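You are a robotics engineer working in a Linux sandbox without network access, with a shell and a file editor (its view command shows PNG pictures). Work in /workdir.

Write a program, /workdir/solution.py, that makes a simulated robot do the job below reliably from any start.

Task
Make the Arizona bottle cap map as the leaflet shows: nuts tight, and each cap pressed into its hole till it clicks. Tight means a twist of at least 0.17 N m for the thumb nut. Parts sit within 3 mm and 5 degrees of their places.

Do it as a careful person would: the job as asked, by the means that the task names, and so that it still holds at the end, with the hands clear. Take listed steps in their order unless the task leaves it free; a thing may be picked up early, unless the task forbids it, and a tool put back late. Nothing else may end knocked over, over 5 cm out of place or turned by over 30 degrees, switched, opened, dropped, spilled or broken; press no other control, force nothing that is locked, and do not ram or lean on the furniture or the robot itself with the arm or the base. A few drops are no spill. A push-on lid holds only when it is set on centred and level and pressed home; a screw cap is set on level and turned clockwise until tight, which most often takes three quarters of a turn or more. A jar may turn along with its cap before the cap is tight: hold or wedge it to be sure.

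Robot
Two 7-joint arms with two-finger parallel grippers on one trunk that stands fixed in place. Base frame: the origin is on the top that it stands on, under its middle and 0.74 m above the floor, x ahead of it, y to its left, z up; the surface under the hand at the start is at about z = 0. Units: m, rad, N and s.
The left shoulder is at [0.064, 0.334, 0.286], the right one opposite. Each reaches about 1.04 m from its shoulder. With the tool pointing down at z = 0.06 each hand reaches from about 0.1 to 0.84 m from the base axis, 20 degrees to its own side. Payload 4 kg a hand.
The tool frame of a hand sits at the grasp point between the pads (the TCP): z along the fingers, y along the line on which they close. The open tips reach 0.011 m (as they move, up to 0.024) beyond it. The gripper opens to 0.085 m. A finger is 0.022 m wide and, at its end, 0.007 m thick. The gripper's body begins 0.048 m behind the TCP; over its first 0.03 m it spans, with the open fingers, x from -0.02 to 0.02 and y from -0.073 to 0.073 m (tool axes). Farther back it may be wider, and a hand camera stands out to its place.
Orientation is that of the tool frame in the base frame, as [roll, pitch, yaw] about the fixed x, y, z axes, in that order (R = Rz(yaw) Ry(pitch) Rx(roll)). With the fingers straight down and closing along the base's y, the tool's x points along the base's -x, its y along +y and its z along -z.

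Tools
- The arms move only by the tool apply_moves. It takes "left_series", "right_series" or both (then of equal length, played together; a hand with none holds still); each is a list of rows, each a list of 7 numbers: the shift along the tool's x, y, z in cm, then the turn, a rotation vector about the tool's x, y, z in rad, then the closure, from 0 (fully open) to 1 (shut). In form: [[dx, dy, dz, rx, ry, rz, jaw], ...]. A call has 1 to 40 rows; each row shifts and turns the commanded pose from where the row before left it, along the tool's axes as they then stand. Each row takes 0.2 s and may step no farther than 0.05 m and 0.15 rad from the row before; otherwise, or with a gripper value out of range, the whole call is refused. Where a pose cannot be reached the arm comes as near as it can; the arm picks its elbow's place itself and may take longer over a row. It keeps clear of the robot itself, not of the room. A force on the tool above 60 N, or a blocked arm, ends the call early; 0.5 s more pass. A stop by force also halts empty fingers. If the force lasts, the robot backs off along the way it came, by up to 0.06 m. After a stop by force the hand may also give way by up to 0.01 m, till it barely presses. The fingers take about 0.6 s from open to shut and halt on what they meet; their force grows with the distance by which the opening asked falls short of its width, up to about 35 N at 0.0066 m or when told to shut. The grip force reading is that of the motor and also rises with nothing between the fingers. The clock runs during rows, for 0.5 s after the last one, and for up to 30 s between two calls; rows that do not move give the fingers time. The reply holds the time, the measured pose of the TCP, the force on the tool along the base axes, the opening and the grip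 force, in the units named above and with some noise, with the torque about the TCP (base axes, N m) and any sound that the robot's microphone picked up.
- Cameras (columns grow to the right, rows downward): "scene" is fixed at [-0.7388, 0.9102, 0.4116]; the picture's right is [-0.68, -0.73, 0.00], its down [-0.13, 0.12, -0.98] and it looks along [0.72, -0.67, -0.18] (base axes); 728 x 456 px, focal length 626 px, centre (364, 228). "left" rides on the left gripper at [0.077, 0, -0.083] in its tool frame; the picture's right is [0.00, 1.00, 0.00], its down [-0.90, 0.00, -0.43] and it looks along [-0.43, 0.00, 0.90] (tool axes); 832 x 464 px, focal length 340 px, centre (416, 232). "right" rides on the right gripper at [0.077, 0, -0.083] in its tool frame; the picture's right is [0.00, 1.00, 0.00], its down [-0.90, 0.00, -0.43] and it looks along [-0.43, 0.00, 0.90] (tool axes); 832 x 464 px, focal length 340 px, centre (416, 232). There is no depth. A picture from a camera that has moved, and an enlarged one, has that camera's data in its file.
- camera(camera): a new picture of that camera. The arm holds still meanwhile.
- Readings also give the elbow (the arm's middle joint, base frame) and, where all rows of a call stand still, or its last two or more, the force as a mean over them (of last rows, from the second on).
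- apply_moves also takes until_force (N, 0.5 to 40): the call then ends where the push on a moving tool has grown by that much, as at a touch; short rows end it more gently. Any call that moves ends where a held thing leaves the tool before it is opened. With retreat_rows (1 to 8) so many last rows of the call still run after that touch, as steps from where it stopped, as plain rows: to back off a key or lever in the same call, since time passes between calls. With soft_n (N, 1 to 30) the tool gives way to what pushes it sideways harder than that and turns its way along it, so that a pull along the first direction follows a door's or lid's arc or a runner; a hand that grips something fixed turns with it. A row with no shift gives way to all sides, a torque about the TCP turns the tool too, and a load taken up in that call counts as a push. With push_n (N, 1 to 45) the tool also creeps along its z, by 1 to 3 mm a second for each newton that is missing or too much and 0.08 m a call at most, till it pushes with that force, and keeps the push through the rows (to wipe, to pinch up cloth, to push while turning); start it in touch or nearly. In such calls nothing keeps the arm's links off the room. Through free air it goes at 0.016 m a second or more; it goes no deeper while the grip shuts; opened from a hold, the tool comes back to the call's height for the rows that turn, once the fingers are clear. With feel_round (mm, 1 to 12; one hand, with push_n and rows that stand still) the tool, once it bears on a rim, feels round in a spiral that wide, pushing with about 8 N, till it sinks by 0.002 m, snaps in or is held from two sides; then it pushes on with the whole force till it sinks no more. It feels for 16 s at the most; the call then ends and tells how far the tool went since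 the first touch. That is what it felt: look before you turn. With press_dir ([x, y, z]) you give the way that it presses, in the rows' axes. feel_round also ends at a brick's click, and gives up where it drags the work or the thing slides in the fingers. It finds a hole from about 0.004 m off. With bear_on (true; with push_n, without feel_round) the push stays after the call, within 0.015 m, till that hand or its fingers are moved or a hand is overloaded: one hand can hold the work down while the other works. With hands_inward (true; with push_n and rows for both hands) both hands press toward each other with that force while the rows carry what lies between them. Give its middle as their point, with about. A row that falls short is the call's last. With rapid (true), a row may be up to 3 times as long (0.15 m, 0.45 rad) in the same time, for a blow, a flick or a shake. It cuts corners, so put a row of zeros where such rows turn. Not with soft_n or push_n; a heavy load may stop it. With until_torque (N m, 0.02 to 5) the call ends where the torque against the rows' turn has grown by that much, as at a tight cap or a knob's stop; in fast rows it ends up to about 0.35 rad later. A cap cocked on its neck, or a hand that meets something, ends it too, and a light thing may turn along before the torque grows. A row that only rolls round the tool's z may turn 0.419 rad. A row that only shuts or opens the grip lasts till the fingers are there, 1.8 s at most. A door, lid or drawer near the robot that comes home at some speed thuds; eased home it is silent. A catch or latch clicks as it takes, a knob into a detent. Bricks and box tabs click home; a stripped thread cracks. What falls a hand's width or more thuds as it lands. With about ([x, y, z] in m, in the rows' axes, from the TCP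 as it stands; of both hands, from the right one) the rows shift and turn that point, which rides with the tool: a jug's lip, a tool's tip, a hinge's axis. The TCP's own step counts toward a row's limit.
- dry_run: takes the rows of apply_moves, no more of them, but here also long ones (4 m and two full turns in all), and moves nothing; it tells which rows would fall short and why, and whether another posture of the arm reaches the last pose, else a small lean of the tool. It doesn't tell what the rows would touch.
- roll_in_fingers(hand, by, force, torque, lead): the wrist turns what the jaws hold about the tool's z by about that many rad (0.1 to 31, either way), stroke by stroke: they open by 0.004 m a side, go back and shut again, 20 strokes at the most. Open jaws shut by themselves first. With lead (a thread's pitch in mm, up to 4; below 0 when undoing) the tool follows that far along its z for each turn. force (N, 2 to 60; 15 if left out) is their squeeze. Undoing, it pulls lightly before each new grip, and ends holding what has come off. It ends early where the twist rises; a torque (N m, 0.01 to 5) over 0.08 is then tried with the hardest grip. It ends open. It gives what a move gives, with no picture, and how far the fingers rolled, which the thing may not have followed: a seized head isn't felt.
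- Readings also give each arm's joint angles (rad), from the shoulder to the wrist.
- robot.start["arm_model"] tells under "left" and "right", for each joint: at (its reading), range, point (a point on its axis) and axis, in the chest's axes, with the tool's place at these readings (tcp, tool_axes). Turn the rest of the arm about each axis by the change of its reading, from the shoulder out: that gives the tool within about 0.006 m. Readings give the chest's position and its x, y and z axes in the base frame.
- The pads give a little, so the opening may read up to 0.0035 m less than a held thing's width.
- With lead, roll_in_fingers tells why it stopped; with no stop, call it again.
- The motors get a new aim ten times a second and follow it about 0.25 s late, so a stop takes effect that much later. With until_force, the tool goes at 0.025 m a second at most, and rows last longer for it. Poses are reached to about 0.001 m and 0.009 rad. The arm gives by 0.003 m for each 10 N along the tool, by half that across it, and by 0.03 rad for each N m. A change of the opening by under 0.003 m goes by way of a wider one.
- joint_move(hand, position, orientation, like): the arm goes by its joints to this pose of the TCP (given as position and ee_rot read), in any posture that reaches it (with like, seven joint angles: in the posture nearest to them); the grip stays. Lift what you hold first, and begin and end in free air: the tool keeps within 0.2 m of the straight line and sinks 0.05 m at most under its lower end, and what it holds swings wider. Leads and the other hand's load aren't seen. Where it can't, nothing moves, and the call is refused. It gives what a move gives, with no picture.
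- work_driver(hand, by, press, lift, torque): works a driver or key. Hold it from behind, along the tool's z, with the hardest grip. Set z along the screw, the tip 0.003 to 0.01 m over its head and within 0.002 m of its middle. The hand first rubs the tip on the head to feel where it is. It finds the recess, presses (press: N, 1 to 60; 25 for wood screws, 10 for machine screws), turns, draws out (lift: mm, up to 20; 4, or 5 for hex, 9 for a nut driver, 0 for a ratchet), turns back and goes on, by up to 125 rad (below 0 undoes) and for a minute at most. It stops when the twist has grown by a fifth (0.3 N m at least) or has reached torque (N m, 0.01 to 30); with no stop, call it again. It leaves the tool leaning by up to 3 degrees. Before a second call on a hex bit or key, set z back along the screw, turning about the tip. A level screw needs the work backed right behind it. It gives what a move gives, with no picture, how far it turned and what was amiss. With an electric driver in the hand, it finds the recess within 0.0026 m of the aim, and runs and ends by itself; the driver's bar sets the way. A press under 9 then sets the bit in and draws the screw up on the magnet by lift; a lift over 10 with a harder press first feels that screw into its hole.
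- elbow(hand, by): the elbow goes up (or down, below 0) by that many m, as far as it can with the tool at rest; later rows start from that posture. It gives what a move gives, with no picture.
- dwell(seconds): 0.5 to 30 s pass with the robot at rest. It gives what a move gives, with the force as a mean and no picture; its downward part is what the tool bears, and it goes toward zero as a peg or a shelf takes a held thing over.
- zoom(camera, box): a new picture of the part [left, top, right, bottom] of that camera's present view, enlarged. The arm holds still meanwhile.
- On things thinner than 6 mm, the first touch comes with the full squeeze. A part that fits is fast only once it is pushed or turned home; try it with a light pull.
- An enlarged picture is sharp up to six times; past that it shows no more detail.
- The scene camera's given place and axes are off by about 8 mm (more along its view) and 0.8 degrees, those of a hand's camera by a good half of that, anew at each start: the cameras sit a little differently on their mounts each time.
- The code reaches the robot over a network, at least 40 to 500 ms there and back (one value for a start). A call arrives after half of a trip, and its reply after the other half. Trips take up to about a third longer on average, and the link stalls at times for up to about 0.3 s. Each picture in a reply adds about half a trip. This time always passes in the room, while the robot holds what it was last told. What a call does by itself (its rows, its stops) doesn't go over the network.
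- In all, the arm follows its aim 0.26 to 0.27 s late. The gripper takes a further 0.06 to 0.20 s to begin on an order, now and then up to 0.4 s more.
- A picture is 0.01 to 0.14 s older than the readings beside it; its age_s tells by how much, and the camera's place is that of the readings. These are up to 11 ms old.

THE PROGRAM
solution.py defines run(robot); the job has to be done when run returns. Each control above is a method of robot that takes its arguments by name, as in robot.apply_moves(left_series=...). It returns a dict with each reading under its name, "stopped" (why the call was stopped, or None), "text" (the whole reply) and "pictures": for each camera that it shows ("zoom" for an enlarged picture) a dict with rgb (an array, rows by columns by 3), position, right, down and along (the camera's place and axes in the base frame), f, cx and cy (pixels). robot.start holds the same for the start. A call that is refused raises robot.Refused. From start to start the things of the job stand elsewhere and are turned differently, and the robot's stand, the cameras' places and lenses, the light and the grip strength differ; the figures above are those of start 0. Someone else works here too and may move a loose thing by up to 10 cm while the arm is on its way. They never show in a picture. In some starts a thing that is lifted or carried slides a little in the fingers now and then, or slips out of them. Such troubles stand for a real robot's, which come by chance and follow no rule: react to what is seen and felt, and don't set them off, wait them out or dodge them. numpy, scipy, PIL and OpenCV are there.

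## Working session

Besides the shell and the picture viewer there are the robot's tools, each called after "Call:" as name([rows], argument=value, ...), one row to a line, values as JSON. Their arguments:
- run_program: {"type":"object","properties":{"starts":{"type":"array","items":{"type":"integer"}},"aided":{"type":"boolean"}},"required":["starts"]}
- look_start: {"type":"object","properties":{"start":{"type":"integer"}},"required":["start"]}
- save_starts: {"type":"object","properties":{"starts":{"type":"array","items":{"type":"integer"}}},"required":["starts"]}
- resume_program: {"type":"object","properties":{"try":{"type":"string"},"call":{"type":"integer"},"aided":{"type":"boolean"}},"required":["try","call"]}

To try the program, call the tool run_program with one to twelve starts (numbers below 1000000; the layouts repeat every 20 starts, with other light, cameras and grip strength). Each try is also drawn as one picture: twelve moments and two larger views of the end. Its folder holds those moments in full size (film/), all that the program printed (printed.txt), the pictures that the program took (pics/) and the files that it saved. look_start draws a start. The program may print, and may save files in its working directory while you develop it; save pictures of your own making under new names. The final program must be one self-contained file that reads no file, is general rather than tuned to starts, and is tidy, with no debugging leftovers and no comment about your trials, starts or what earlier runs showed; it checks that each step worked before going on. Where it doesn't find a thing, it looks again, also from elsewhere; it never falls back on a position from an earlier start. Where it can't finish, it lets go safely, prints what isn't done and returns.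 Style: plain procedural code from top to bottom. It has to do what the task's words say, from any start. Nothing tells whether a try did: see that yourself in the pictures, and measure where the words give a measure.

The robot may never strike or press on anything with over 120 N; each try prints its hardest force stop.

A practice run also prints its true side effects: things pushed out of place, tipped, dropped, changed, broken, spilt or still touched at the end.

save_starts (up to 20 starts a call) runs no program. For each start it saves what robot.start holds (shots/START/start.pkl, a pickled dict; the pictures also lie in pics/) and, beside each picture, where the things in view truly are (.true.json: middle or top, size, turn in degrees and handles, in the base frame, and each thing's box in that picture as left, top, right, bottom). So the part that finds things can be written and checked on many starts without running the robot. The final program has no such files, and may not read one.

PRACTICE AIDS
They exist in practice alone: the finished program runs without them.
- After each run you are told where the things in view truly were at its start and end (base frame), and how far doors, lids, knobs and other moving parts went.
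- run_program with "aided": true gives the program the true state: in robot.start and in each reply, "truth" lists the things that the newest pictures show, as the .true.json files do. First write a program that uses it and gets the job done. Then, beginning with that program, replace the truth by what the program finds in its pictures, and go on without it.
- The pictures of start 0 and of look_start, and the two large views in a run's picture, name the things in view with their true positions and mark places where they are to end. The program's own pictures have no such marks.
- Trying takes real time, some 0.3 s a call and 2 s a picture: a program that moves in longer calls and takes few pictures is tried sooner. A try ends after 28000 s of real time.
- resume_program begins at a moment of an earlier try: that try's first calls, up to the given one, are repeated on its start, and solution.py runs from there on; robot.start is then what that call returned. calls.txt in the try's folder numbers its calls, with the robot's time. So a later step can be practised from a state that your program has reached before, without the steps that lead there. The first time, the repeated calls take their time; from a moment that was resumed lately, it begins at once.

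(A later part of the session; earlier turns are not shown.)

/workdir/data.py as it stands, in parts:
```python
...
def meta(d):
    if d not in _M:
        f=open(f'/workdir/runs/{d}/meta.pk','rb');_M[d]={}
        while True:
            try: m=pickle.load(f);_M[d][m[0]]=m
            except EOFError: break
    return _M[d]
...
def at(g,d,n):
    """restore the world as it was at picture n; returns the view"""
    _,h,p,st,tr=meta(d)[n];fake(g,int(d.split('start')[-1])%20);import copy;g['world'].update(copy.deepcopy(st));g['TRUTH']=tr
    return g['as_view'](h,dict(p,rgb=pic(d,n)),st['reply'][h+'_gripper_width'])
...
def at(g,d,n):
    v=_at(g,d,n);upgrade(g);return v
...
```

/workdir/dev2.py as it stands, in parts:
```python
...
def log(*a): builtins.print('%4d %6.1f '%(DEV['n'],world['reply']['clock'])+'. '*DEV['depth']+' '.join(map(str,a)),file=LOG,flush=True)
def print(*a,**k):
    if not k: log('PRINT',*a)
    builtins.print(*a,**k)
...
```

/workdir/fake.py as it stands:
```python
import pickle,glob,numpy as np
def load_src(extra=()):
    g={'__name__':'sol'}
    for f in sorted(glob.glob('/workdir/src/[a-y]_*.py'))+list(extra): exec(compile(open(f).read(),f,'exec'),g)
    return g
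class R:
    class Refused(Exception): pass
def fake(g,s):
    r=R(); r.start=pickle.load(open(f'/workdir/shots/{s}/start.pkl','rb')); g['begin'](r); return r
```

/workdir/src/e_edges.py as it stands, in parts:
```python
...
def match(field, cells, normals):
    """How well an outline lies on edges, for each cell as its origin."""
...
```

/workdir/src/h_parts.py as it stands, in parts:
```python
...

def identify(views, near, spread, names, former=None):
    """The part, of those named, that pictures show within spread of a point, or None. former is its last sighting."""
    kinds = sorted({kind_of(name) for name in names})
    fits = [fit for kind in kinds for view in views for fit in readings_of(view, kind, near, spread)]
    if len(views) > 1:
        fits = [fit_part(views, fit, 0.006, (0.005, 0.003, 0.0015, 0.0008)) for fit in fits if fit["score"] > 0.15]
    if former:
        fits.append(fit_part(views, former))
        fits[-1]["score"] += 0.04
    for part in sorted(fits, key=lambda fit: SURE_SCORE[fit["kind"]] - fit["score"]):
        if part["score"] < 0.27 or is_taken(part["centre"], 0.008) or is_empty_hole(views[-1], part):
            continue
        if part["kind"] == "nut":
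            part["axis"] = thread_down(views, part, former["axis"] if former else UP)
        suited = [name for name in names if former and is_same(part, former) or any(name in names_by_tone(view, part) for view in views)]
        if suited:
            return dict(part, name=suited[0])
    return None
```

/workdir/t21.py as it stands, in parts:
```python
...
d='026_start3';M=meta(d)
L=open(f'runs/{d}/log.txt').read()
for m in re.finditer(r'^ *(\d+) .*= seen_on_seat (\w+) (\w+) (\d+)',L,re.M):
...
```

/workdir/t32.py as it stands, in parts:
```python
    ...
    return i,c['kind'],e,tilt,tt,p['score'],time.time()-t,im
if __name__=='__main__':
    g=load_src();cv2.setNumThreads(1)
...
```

```bash
cd /workdir; cat > t33.py <<'EOF'
# replay identify / seen_on_seat of logged runs with the present code
from data import *
import re,sys,time
from multiprocessing import Pool
F=lambda s:np.array(s.split(),float)
def part(s):
    m=re.match(r'(\w+)\(\[([^]]*)\](?:\[([^]]*)\])? ([-\d.]+)\)',s.strip())
    return m and dict(name=m[1],kind=g['kind_of'](m[1]),centre=F(m[2]),axis=g['unit'](F(m[3])) if m[3] else g['UP'],score=float(m[4]))
def show(p): return p and '%s%s%s %.2f'%(p['name'],p['centre'],'' if p['axis'][2]==1 else p['axis'].round(2),p['score'])
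def one(a):
    d,l=a;l,old=l.split(' -> ');old=part(old)
    m=re.search(r'identify \[?V(\d+)\]? \[([^]]*)\] ([\d.]+) \[([^]]*)\](.*)',l)
    if m:
        n=int(m[1]);v=at(g,d,n);former=part(m[5]);mode='again' if former else 'inspect'
        if mode not in MODES: return
        new=g['identify']([v],F(m[2]),.006 if former else float(m[3]),m[4].split(','),former)
    else:
        m=re.search(r'seen_on_seat V(\d+) (\w+) (\d+)',l);n=int(m[1]);mode='seat'
        if m[2] in('nut','spacer') or mode not in MODES: return
        v=at(g,d,n);c=g['seat_of'](m[2],int(m[3]))
        new=g['identify']([v],c,.024,[m[2]],dict(name=m[2],kind='cap',centre=c+[0,0,.001],axis=g['UP']))
    same=(not old and not new) or bool(old and new and np.linalg.norm(old['centre']-new['centre'])<.002 and abs(old['axis']@new['axis'])>.99 and (old['name'] in('cap',new['name'])))
    T=[t for t in (meta(d)[n][4] or []) if np.linalg.norm(np.subtract(t['centre'],(new or old or dict(centre=9))['centre']))<.02]
    return mode,same,'%s %s %d old %s new %s T %s'%(mode,d,n,show(old),show(new),[(t['name'][:6],t['centre'],t['tilt']) for t in T][:1])
if __name__=='__main__':
    g=load_src();cv2.setNumThreads(1);MODES=sys.argv[1].split(',')
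    A=[(d.split('/')[-1],l.strip()) for d in sorted(glob.glob('runs/'+sys.argv[2])) for l in open(d+'/log.txt') if re.search('= (identify|seen_on_seat)',l)]
    R=[r for r in Pool(2).map(one,A,8) if r]
    for m,s,t in R:
        if not s: print(t)
    print({m:(sum(r[1] for r in R if r[0]==m),sum(r[0]==m for r in R)) for m in MODES})
EOF
time python3 t33.py again,seat '038_start*' > t33.out; cut -c1-210 t33.out
```

```text
again 038_start11 146 old None new spacer[0.1324 0.0015 0.0304][ 0.04 -0.91  0.41] 0.30 T []
again 038_start13 42 old spacer[ 0.217  -0.0701  0.019 ][ 1.   -0.   -0.02] 0.30 new spacer[ 0.2174 -0.0624  0.0105][-0.    0.89  0.45] 0.30 T []
seat 038_start13 660 old cap[0.4333 0.1153 0.039 ] 0.39 new yellow[0.4323 0.1154 0.039 ][0.19 0.01 0.98] 0.55 T [('yellow', [0.432, 0.115, 0.04], 11)]
again 038_start14 47 old spacer[ 0.5032 -0.1203  0.019 ][ 1.   -0.02 -0.05] 0.27 new spacer[ 0.4998 -0.1177  0.0205][0.   0.9  0.44] 0.34 T []
seat 038_start14 506 old cap[ 0.4213 -0.001   0.0468][-0.04 -0.28  0.96] 0.39 new red[0.4262 0.0017 0.039 ][-0.22 -0.1   0.97] 0.51 T [('red bo', [0.427, 0.002, 0.039], 17)]
seat 038_start14 518 old cap[0.4241 0.0008 0.0411] 0.36 new red[0.4261 0.0015 0.039 ][-0.14 -0.16  0.98] 0.49 T [('red bo', [0.427, 0.002, 0.039], 15)]
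seat 038_start14 522 old cap[ 0.4212 -0.0011  0.0468][-0.05 -0.35  0.94] 0.37 new red[0.4262 0.0015 0.039 ][-0.19 -0.11  0.98] 0.51 T [('red bo', [0.427, 0.002, 0.039], 15)]
seat 038_start14 529 old cap[ 0.4214 -0.      0.0469][-0.07 -0.27  0.96] 0.42 new red[0.4258 0.0012 0.039 ][-0.28 -0.09  0.96] 0.57 T [('red bo', [0.426, 0.001, 0.039], 22)]
seat 038_start14 543 old cap[0.4252 0.001  0.0411] 0.38 new red[0.4277 0.0021 0.039 ][-0.63 -0.25  0.73] 0.49 T [('red bo', [0.426, 0.002, 0.039], 16)]
seat 038_start14 547 old cap[ 0.4235 -0.0023  0.0468][-0.27  0.04  0.96] 0.37 new red[0.4263 0.0017 0.039 ][-0.21 -0.13  0.97] 0.51 T [('red bo', [0.426, 0.002, 0.039], 16)]
seat 038_start14 563 old cap[0.4199 0.0003 0.0469][-0.19  0.01  0.98] 0.42 new red[0.4258 0.0014 0.039 ][-0.18 -0.16  0.97] 0.50 T [('red bo', [0.426, 0.001, 0.039], 17)]
seat 038_start14 567 old cap[ 0.4224 -0.0026  0.0468][-0.38  0.04  0.92] 0.35 new red[0.4259 0.0017 0.039 ][-0.16 -0.19  0.97] 0.51 T [('red bo', [0.426, 0.001, 0.039], 17)]
seat 038_start14 576 old None new red[0.4258 0.0016 0.039 ][-0.14 -0.17  0.98] 0.50 T [('red bo', [0.426, 0.002, 0.039], 17)]
seat 038_start14 579 old cap[0.4203 0.0006 0.0469][-0.21  0.03  0.98] 0.39 new red[0.4262 0.0016 0.039 ][-0.17 -0.18  0.97] 0.50 T [('red bo', [0.426, 0.002, 0.039], 17)]
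seat 038_start14 583 old cap[ 0.4222 -0.0008  0.0468][-0.04 -0.27  0.96] 0.39 new red[0.426  0.0018 0.039 ][-0.17 -0.17  0.97] 0.51 T [('red bo', [0.426, 0.002, 0.039], 17)]
seat 038_start14 596 old cap[0.4196 0.0002 0.0469][-0.17 -0.29  0.94] 0.40 new red[0.4257 0.0013 0.039 ][-0.18 -0.18  0.97] 0.50 T [('red bo', [0.426, 0.001, 0.039], 17)]
seat 038_start14 600 old cap[0.4253 0.0013 0.039 ] 0.32 new red[0.4256 0.0017 0.039 ][-0.17 -0.18  0.97] 0.51 T [('red bo', [0.426, 0.001, 0.039], 17)]
seat 038_start14 607 old cap[ 0.4224 -0.0024  0.0468][-0.38  0.05  0.92] 0.37 new red[0.4256 0.0016 0.039 ][-0.14 -0.18  0.97] 0.50 T [('red bo', [0.426, 0.002, 0.039], 17)]
seat 038_start14 620 old cap[0.4202 0.0003 0.0469][-0.19  0.01  0.98] 0.39 new red[0.4261 0.0013 0.039 ][-0.18 -0.16  0.97] 0.50 T [('red bo', [0.426, 0.002, 0.039], 17)]
seat 038_start14 624 old cap[ 0.422  -0.0009  0.0468][-0.04 -0.27  0.96] 0.37 new red[0.4258 0.0017 0.039 ][-0.19 -0.17  0.97] 0.51 T [('red bo', [0.426, 0.002, 0.039], 17)]
seat 038_start14 640 old cap[0.4205 0.0004 0.0469][-0.2   0.02  0.98] 0.40 new red[0.4264 0.0015 0.039 ][-0.18 -0.17  0.97] 0.50 T [('red bo', [0.427, 0.002, 0.039], 17)]
seat 038_start14 644 old cap[ 0.4227 -0.0025  0.0468][-0.36  0.04  0.93] 0.37 new red[0.4266 0.0017 0.039 ][-0.23 -0.12  0.97] 0.49 T [('red bo', [0.427, 0.002, 0.039], 17)]
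seat 038_start14 661 old cap[0.4206 0.0004 0.0469][-0.2   0.01  0.98] 0.40 new red[0.4265 0.0014 0.039 ][-0.17 -0.2   0.97] 0.48 T [('red bo', [0.427, 0.002, 0.039], 16)]
seat 038_start14 665 old cap[ 0.4226 -0.0028  0.0468][-0.36  0.05  0.93] 0.34 new red[0.4276 0.003  0.039 ][-0.49 -0.61  0.62] 0.48 T [('red bo', [0.427, 0.002, 0.039], 16)]
seat 038_start14 674 old cap[ 0.4232 -0.0017  0.0468][-0.28  0.07  0.96] 0.39 new red[0.4269 0.002  0.039 ][-0.16 -0.1   0.98] 0.51 T [('red bo', [0.427, 0.002, 0.04], 12)]
seat 038_start14 687 old cap[0.4204 0.0006 0.0469][-0.21  0.02  0.98] 0.39 new red[0.4264 0.0016 0.039 ][-0.18 -0.17  0.97] 0.51 T [('red bo', [0.427, 0.002, 0.039], 17)]
seat 038_start14 691 old cap[ 0.4235 -0.0023  0.0469][-0.25  0.04  0.97] 0.37 new red[0.4266 0.0018 0.039 ][-0.23 -0.13  0.96] 0.51 T [('red bo', [0.427, 0.002, 0.039], 17)]
seat 038_start14 846 old None new red[0.3689 0.1045 0.039 ][0.37 0.72 0.59] 0.34 T []
seat 038_start14 850 old None new red[0.3714 0.1059 0.0492][-0.54 -0.43 -0.72] 0.36 T []
seat 038_start18 551 old cap[0.3363 0.126  0.0468][-0.1  -0.28  0.95] 0.45 new white[0.3401 0.1231 0.0389][-0.08 -0.19  0.98] 0.64 T [('plywoo', [0.349, 0.109, 0.035], 0)]
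seat 038_start18 558 old cap[0.3366 0.1253 0.0469][-0.21 -0.28  0.94] 0.45 new white[0.3403 0.1225 0.0389][-0.21 -0.2   0.96] 0.64 T [('plywoo', [0.349, 0.109, 0.035], 0)]
seat 038_start18 565 old cap[0.3365 0.1254 0.0468][-0.22 -0.29  0.93] 0.43 new white[0.3402 0.1225 0.0389][-0.21 -0.21  0.95] 0.63 T [('plywoo', [0.349, 0.109, 0.035], 0)]
seat 038_start18 573 old cap[0.337  0.1257 0.0468][-0.16 -0.28  0.95] 0.43 new white[0.3399 0.1227 0.0389][-0.22 -0.22  0.95] 0.62 T [('plywoo', [0.349, 0.109, 0.035], 0)]
seat 038_start18 580 old cap[0.3375 0.1254 0.0469][-0.16 -0.26  0.95] 0.43 new white[0.3403 0.1225 0.0389][-0.22 -0.21  0.95] 0.61 T [('plywoo', [0.349, 0.109, 0.035], 0)]
seat 038_start18 591 old cap[0.3372 0.1248 0.0469][-0.24 -0.28  0.93] 0.44 new white[0.3401 0.1223 0.0389][-0.21 -0.21  0.95] 0.59 T [('plywoo', [0.349, 0.109, 0.035], 0)]
seat 038_start18 595 old cap[0.3359 0.1255 0.0468][-0.21 -0.29  0.93] 0.42 new white[0.3398 0.1225 0.0389][-0.21 -0.21  0.96] 0.62 T [('plywoo', [0.349, 0.109, 0.035], 0)]
seat 038_start18 602 old cap[0.3364 0.1251 0.0469][-0.22 -0.29  0.93] 0.42 new white[0.34   0.1223 0.0389][-0.21 -0.21  0.95] 0.63 T [('plywoo', [0.349, 0.109, 0.035], 0)]
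seat 038_start18 612 old cap[0.3363 0.1255 0.0468][-0.21 -0.29  0.93] 0.44 new white[0.34   0.1227 0.0389][-0.22 -0.21  0.95] 0.62 T [('plywoo', [0.349, 0.109, 0.035], 0)]
seat 038_start18 619 old cap[0.3365 0.1253 0.0469][-0.21 -0.29  0.93] 0.44 new white[0.3403 0.1225 0.0389][-0.22 -0.21  0.95] 0.62 T [('plywoo', [0.349, 0.109, 0.035], 0)]
seat 038_start18 627 old cap[0.3363 0.1254 0.0469][-0.21 -0.29  0.93] 0.44 new white[0.3401 0.1226 0.0389][-0.21 -0.21  0.96] 0.62 T [('plywoo', [0.349, 0.109, 0.035], 0)]
seat 038_start18 639 old cap[0.3373 0.1251 0.0469][-0.23 -0.28  0.93] 0.43 new white[0.3403 0.1226 0.0389][-0.21 -0.21  0.95] 0.61 T [('plywoo', [0.349, 0.109, 0.035], 0)]
seat 038_start18 643 old cap[0.3372 0.1257 0.0469][-0.17 -0.28  0.94] 0.44 new white[0.3402 0.1225 0.0389][-0.21 -0.21  0.95] 0.63 T [('plywoo', [0.349, 0.109, 0.035], 0)]
seat 038_start18 650 old cap[0.3367 0.1253 0.0469][-0.23 -0.29  0.93] 0.44 new white[0.3403 0.1225 0.0389][-0.22 -0.21  0.95] 0.63 T [('plywoo', [0.349, 0.109, 0.035], 0)]
seat 038_start18 664 old cap[0.3362 0.1256 0.0468][-0.22 -0.29  0.93] 0.42 new white[0.3399 0.1228 0.0389][-0.21 -0.21  0.96] 0.60 T [('plywoo', [0.349, 0.109, 0.035], 0)]
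seat 038_start18 671 old cap[0.3367 0.1254 0.0469][-0.21 -0.29  0.93] 0.42 new white[0.3404 0.1226 0.0389][-0.21 -0.21  0.96] 0.60 T [('plywoo', [0.349, 0.109, 0.035], 0)]
seat 038_start18 679 old cap[0.3365 0.1252 0.0468][-0.23 -0.29  0.93] 0.43 new white[0.3402 0.1223 0.0389][-0.22 -0.21  0.95] 0.61 T [('plywoo', [0.349, 0.109, 0.035], 0)]
seat 038_start18 695 old cap[0.3376 0.1249 0.0469][-0.26 -0.32  0.91] 0.38 new white[0.3403 0.1224 0.0389][-0.28 -0.25  0.93] 0.62 T [('plywoo', [0.349, 0.109, 0.035], 0)]
seat 038_start18 699 old cap[0.3373 0.1257 0.0469][-0.22 -0.31  0.92] 0.43 new white[0.3403 0.1226 0.0389][-0.27 -0.25  0.93] 0.63 T [('plywoo', [0.349, 0.109, 0.035], 0)]
seat 038_start18 706 old cap[0.3366 0.1253 0.0469][-0.22 -0.29  0.93] 0.43 new white[0.3403 0.1226 0.0389][-0.22 -0.21  0.95] 0.62 T [('plywoo', [0.349, 0.109, 0.035], 0)]
seat 038_start18 716 old cap[0.3369 0.1253 0.0469][-0.2  -0.28  0.94] 0.43 new white[0.3406 0.1225 0.0389][-0.19 -0.19  0.96] 0.61 T [('plywoo', [0.349, 0.109, 0.035], 0)]
seat 038_start18 724 old cap[0.3367 0.1255 0.0469][-0.23 -0.29  0.93] 0.42 new white[0.3404 0.1226 0.0389][-0.22 -0.2   0.95] 0.61 T [('plywoo', [0.349, 0.109, 0.035], 0)]
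seat 038_start18 731 old cap[0.3378 0.1254 0.0469][-0.18 -0.27  0.95] 0.42 new white[0.3407 0.1224 0.0389][-0.24 -0.21  0.95] 0.64 T [('plywoo', [0.349, 0.109, 0.035], 0)]
seat 038_start18 749 old cap[0.3374 0.1246 0.0469][-0.26 -0.29  0.92] 0.42 new white[0.3405 0.1221 0.0389][-0.27 -0.23  0.94] 0.59 T [('plywoo', [0.349, 0.109, 0.035], 0)]
seat 038_start18 753 old cap[0.3366 0.1255 0.0469][-0.27 -0.31  0.91] 0.42 new white[0.3405 0.1224 0.0389][-0.27 -0.22  0.94] 0.62 T [('plywoo', [0.349, 0.109, 0.035], 0)]
seat 038_start18 760 old cap[0.3369 0.1253 0.0468][-0.26 -0.3   0.92] 0.41 new white[0.3406 0.1225 0.0389][-0.26 -0.22  0.94] 0.62 T [('plywoo', [0.349, 0.109, 0.035], 0)]
seat 038_start18 772 old cap[0.3373 0.1252 0.0469][-0.23 -0.29  0.93] 0.43 new white[0.3409 0.1225 0.0389][-0.23 -0.2   0.95] 0.62 T [('plywoo', [0.349, 0.109, 0.035], 0)]
seat 038_start18 785 old cap[0.3372 0.1253 0.0469][-0.25 -0.29  0.92] 0.43 new white[0.3408 0.1225 0.0389][-0.23 -0.19  0.95] 0.61 T [('plywoo', [0.349, 0.109, 0.035], 0)]
seat 038_start18 792 old cap[0.3371 0.1251 0.0469][-0.24 -0.28  0.93] 0.43 new white[0.3409 0.1223 0.0389][-0.24 -0.2   0.95] 0.62 T [('plywoo', [0.349, 0.109, 0.035], 0)]
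seat 038_start18 809 old cap[0.3376 0.1248 0.0469][-0.38 -0.2   0.9 ] 0.39 new white[0.3405 0.1221 0.0389][-0.27 -0.22  0.94] 0.59 T [('plywoo', [0.349, 0.109, 0.035], 0)]
seat 038_start18 813 old cap[0.3365 0.1254 0.0468][-0.27 -0.3   0.91] 0.41 new white[0.3404 0.1223 0.0389][-0.27 -0.22  0.94] 0.61 T [('plywoo', [0.349, 0.109, 0.035], 0)]
seat 038_start18 822 old cap[0.337  0.1251 0.0469][-0.22 -0.27  0.94] 0.43 new white[0.3408 0.1223 0.0389][-0.23 -0.18  0.96] 0.62 T [('plywoo', [0.349, 0.109, 0.035], 0)]
seat 038_start18 830 old cap[0.337  0.125  0.0469][-0.21 -0.27  0.94] 0.42 new white[0.3408 0.1222 0.0389][-0.23 -0.18  0.95] 0.62 T [('plywoo', [0.349, 0.109, 0.035], 0)]
seat 038_start18 837 old cap[0.3371 0.1252 0.0469][-0.24 -0.27  0.93] 0.43 new white[0.3409 0.1223 0.0389][-0.23 -0.18  0.96] 0.61 T [('plywoo', [0.349, 0.109, 0.035], 0)]
seat 038_start18 844 old cap[0.3381 0.1251 0.0469][-0.17 -0.24  0.96] 0.42 new white[0.3409 0.1222 0.0389][-0.23 -0.18  0.96] 0.60 T [('plywoo', [0.349, 0.109, 0.035], 0)]
seat 038_start18 858 old cap[0.3394 0.123  0.0411] 0.40 new white[0.3407 0.1224 0.0389][-0.24 -0.19  0.95] 0.58 T [('plywoo', [0.349, 0.109, 0.035], 0)]
seat 038_start18 862 old cap[0.3369 0.1253 0.0469][-0.23 -0.27  0.94] 0.42 new white[0.3408 0.1222 0.0388][-0.21 -0.17  0.96] 0.63 T [('plywoo', [0.349, 0.109, 0.035], 0)]
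seat 038_start18 869 old cap[0.3368 0.1249 0.0469][-0.22 -0.27  0.94] 0.42 new white[0.3405 0.1222 0.0389][-0.23 -0.18  0.96] 0.62 T [('plywoo', [0.349, 0.109, 0.035], 0)]
seat 038_start18 876 old cap[0.3373 0.1248 0.0468][-0.2  -0.27  0.94] 0.35 new white[0.3406 0.122  0.0389][-0.23 -0.18  0.96] 0.63 T [('plywoo', [0.349, 0.109, 0.035], 0)]
seat 038_start18 885 old cap[0.3369 0.1247 0.0469][-0.22 -0.26  0.94] 0.42 new white[0.3405 0.1219 0.0389][-0.21 -0.17  0.96] 0.62 T [('plywoo', [0.349, 0.109, 0.035], 0)]
seat 038_start18 899 old cap[0.3374 0.1247 0.0469][-0.25 -0.25  0.93] 0.43 new white[0.3405 0.1222 0.0389][-0.24 -0.19  0.95] 0.60 T [('plywoo', [0.349, 0.109, 0.035], 0)]
seat 038_start18 903 old cap[0.3365 0.1252 0.0468][-0.24 -0.28  0.93] 0.43 new white[0.3404 0.1222 0.0389][-0.22 -0.18  0.96] 0.62 T [('plywoo', [0.349, 0.109, 0.035], 0)]
seat 038_start18 910 old cap[0.3366 0.125  0.0469][-0.22 -0.27  0.94] 0.42 new white[0.3404 0.1222 0.0389][-0.22 -0.18  0.96] 0.62 T [('plywoo', [0.349, 0.109, 0.035], 0)]
seat 038_start18 918 old cap[0.337  0.1251 0.0469][-0.35 -0.21  0.91] 0.38 new white[0.3405 0.1219 0.0389][-0.23 -0.18  0.96] 0.62 T [('plywoo', [0.349, 0.109, 0.035], 0)]
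seat 038_start18 931 old cap[0.337  0.1252 0.0469][-0.23 -0.27  0.94] 0.41 new white[0.3407 0.1223 0.0389][-0.23 -0.18  0.96] 0.62 T [('plywoo', [0.349, 0.109, 0.035], 0)]
seat 038_start18 938 old cap[0.3375 0.1253 0.0469][-0.16 -0.25  0.96] 0.39 new white[0.3403 0.1224 0.0389][-0.23 -0.18  0.96] 0.62 T [('plywoo', [0.349, 0.109, 0.035], 0)]
seat 038_start18 951 old cap[0.3375 0.1248 0.0468][-0.4  -0.18  0.9 ] 0.40 new white[0.3403 0.122  0.0389][-0.29 -0.21  0.93] 0.60 T [('plywoo', [0.349, 0.109, 0.035], 0)]
seat 038_start18 955 old cap[0.3374 0.1251 0.0469][-0.22 -0.27  0.94] 0.44 new white[0.3404 0.1219 0.0389][-0.28 -0.2   0.94] 0.64 T [('plywoo', [0.349, 0.109, 0.035], 0)]
seat 038_start18 963 old cap[0.3371 0.125  0.0469][-0.23 -0.27  0.94] 0.44 new white[0.3408 0.1222 0.0389][-0.23 -0.18  0.96] 0.61 T [('plywoo', [0.349, 0.109, 0.035], 0)]
seat 038_start18 971 old cap[0.3372 0.125  0.0469][-0.23 -0.26  0.94] 0.42 new white[0.3408 0.1223 0.0389][-0.22 -0.18  0.96] 0.62 T [('plywoo', [0.349, 0.109, 0.035], 0)]
seat 038_start18 983 old cap[0.3368 0.125  0.0469][-0.23 -0.27  0.94] 0.43 new white[0.3405 0.1221 0.0389][-0.23 -0.18  0.96] 0.62 T [('plywoo', [0.349, 0.109, 0.035], 0)]
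seat 038_start18 991 old cap[0.3368 0.1249 0.0469][-0.22 -0.27  0.94] 0.41 new white[0.3405 0.1221 0.0389][-0.22 -0.18  0.96] 0.62 T [('plywoo', [0.349, 0.109, 0.035], 0)]
seat 038_start18 1002 old cap[0.3375 0.1244 0.0469][-0.24 -0.25  0.94] 0.43 new white[0.3405 0.1219 0.0389][-0.22 -0.18  0.96] 0.60 T [('plywoo', [0.349, 0.109, 0.035], 0)]
seat 038_start18 1006 old cap[0.3373 0.1253 0.0469][-0.18 -0.27  0.95] 0.39 new white[0.3405 0.1222 0.0389][-0.22 -0.18  0.96] 0.62 T [('plywoo', [0.349, 0.109, 0.035], 0)]
seat 038_start18 1013 old cap[0.337  0.125  0.0469][-0.23 -0.27  0.94] 0.42 new white[0.3407 0.1221 0.0389][-0.21 -0.17  0.96] 0.62 T [('plywoo', [0.349, 0.109, 0.035], 0)]
seat 038_start18 1021 old cap[0.3371 0.1251 0.0469][-0.22 -0.27  0.94] 0.44 new white[0.3408 0.1222 0.0389][-0.22 -0.17  0.96] 0.61 T [('plywoo', [0.349, 0.109, 0.035], 0)]
seat 038_start18 1032 old cap[0.3371 0.125  0.0469][-0.21 -0.27  0.94] 0.42 new white[0.3408 0.1223 0.0389][-0.21 -0.17  0.96] 0.62 T [('plywoo', [0.349, 0.109, 0.035], 0)]
again 038_start19 39 old None new nut[ 0.4418 -0.3492  0.0224][0.03 0.98 0.17] 0.36 T []
seat 038_start19 785 old None new red[0.3682 0.1699 0.04  ] 0.56 T [('red bo', [0.368, 0.17, 0.04], 0)]
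again 038_start6 421 old None new nut[ 0.2686 -0.3948  0.014 ][ 0.92 -0.   -0.39] 0.27 T []
again 038_start6 429 old None new nut[ 0.5229 -0.0732  0.0124][-0.99  0.01  0.15] 0.35 T []
seat 038_start6 791 old cap[0.4241 0.0219 0.039 ] 0.47 new yellow[0.4188 0.0266 0.0502][ 0.63 -0.56 -0.55] 0.59 T [('yellow', [0.424, 0.022, 0.04], 0)]
again 038_start7 42 old None new spacer[ 0.2138 -0.3958  0.0091][ 1.    0.   -0.03] 0.35 T []
seat 038_start9 442 old cap[ 0.3445 -0.0168  0.039 ] 0.58 new red[ 0.3419 -0.0161  0.039 ][ 0.79 -0.23  0.57] 0.56 T [('red bo', [0.345, -0.016, 0.04], 0)]
seat 038_start9 700 old cap[ 0.2519 -0.0159  0.039 ] 0.63 new blue[ 0.2493 -0.0152  0.039 ][ 0.8  -0.22  0.56] 0.60 T []
{'again': (238, 245), 'seat': (134, 221)}
real	3m50.128s
user	7m26.987s
sys	0m3.221s
```

```bash
cd /workdir; ls; wc -l src/*
```

```text
__pycache__
an12.py
an13.py
cal1.py
cal2.py
cases.pkl
data.py
dev.py
dev2.py
dev3.py
e1.py
e10.py
e11.py
e12.py
e12a.py
e13.py
e13a.py
e14.py
e15.py
e2.py
e3.py
e4.py
e5.py
e6.py
e7.py
e8.py
e8lib.py
e9.py
ed.py
fake.py
idchk.py
lg.sh
lib0.py
lv.sh
lv2.sh
m1.py
m2.py
m3.py
m4.py
mk.sh
mont.py
mounts.pkl
o1.txt
o2.txt
old
pics
pv.py
py
runs
scenes.pkl
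sh.py
shots
sim.py
solution.py
src
st5.py
start0
summ.py
t1.py
t10.py
t11.py
t12.py
t13.py
t14.py
t15.py
t16.py
t17.py
t18.py
t19.py
t2.py
t20.py
t21.py
t22.py
t23.py
t24.py
t25.py
t26.py
t27.py
t28.py
t29.py
t3.py
t30.py
t31.py
t32.py
t33.out
t33.py
t4.py
t5.py
t6.py
t7.py
t8.py
t9.py
tr.py
und.py
v
vis0.py
x5L.npy
   107 src/a_head.py
   226 src/b_kin.py
   170 src/c_move.py
   136 src/d_cam.py
    98 src/e_edges.py
    98 src/e_fit.py
    64 src/f_calib.py
    44 src/g_room.py
   191 src/h_parts.py
   141 src/i_boards.py
   124 src/j_stock.py
   236 src/k_plan.py
   211 src/l_hold.py
   250 src/m_steps.py
    18 src/y_begin.py
    56 src/z_main.py
  2170 total
```

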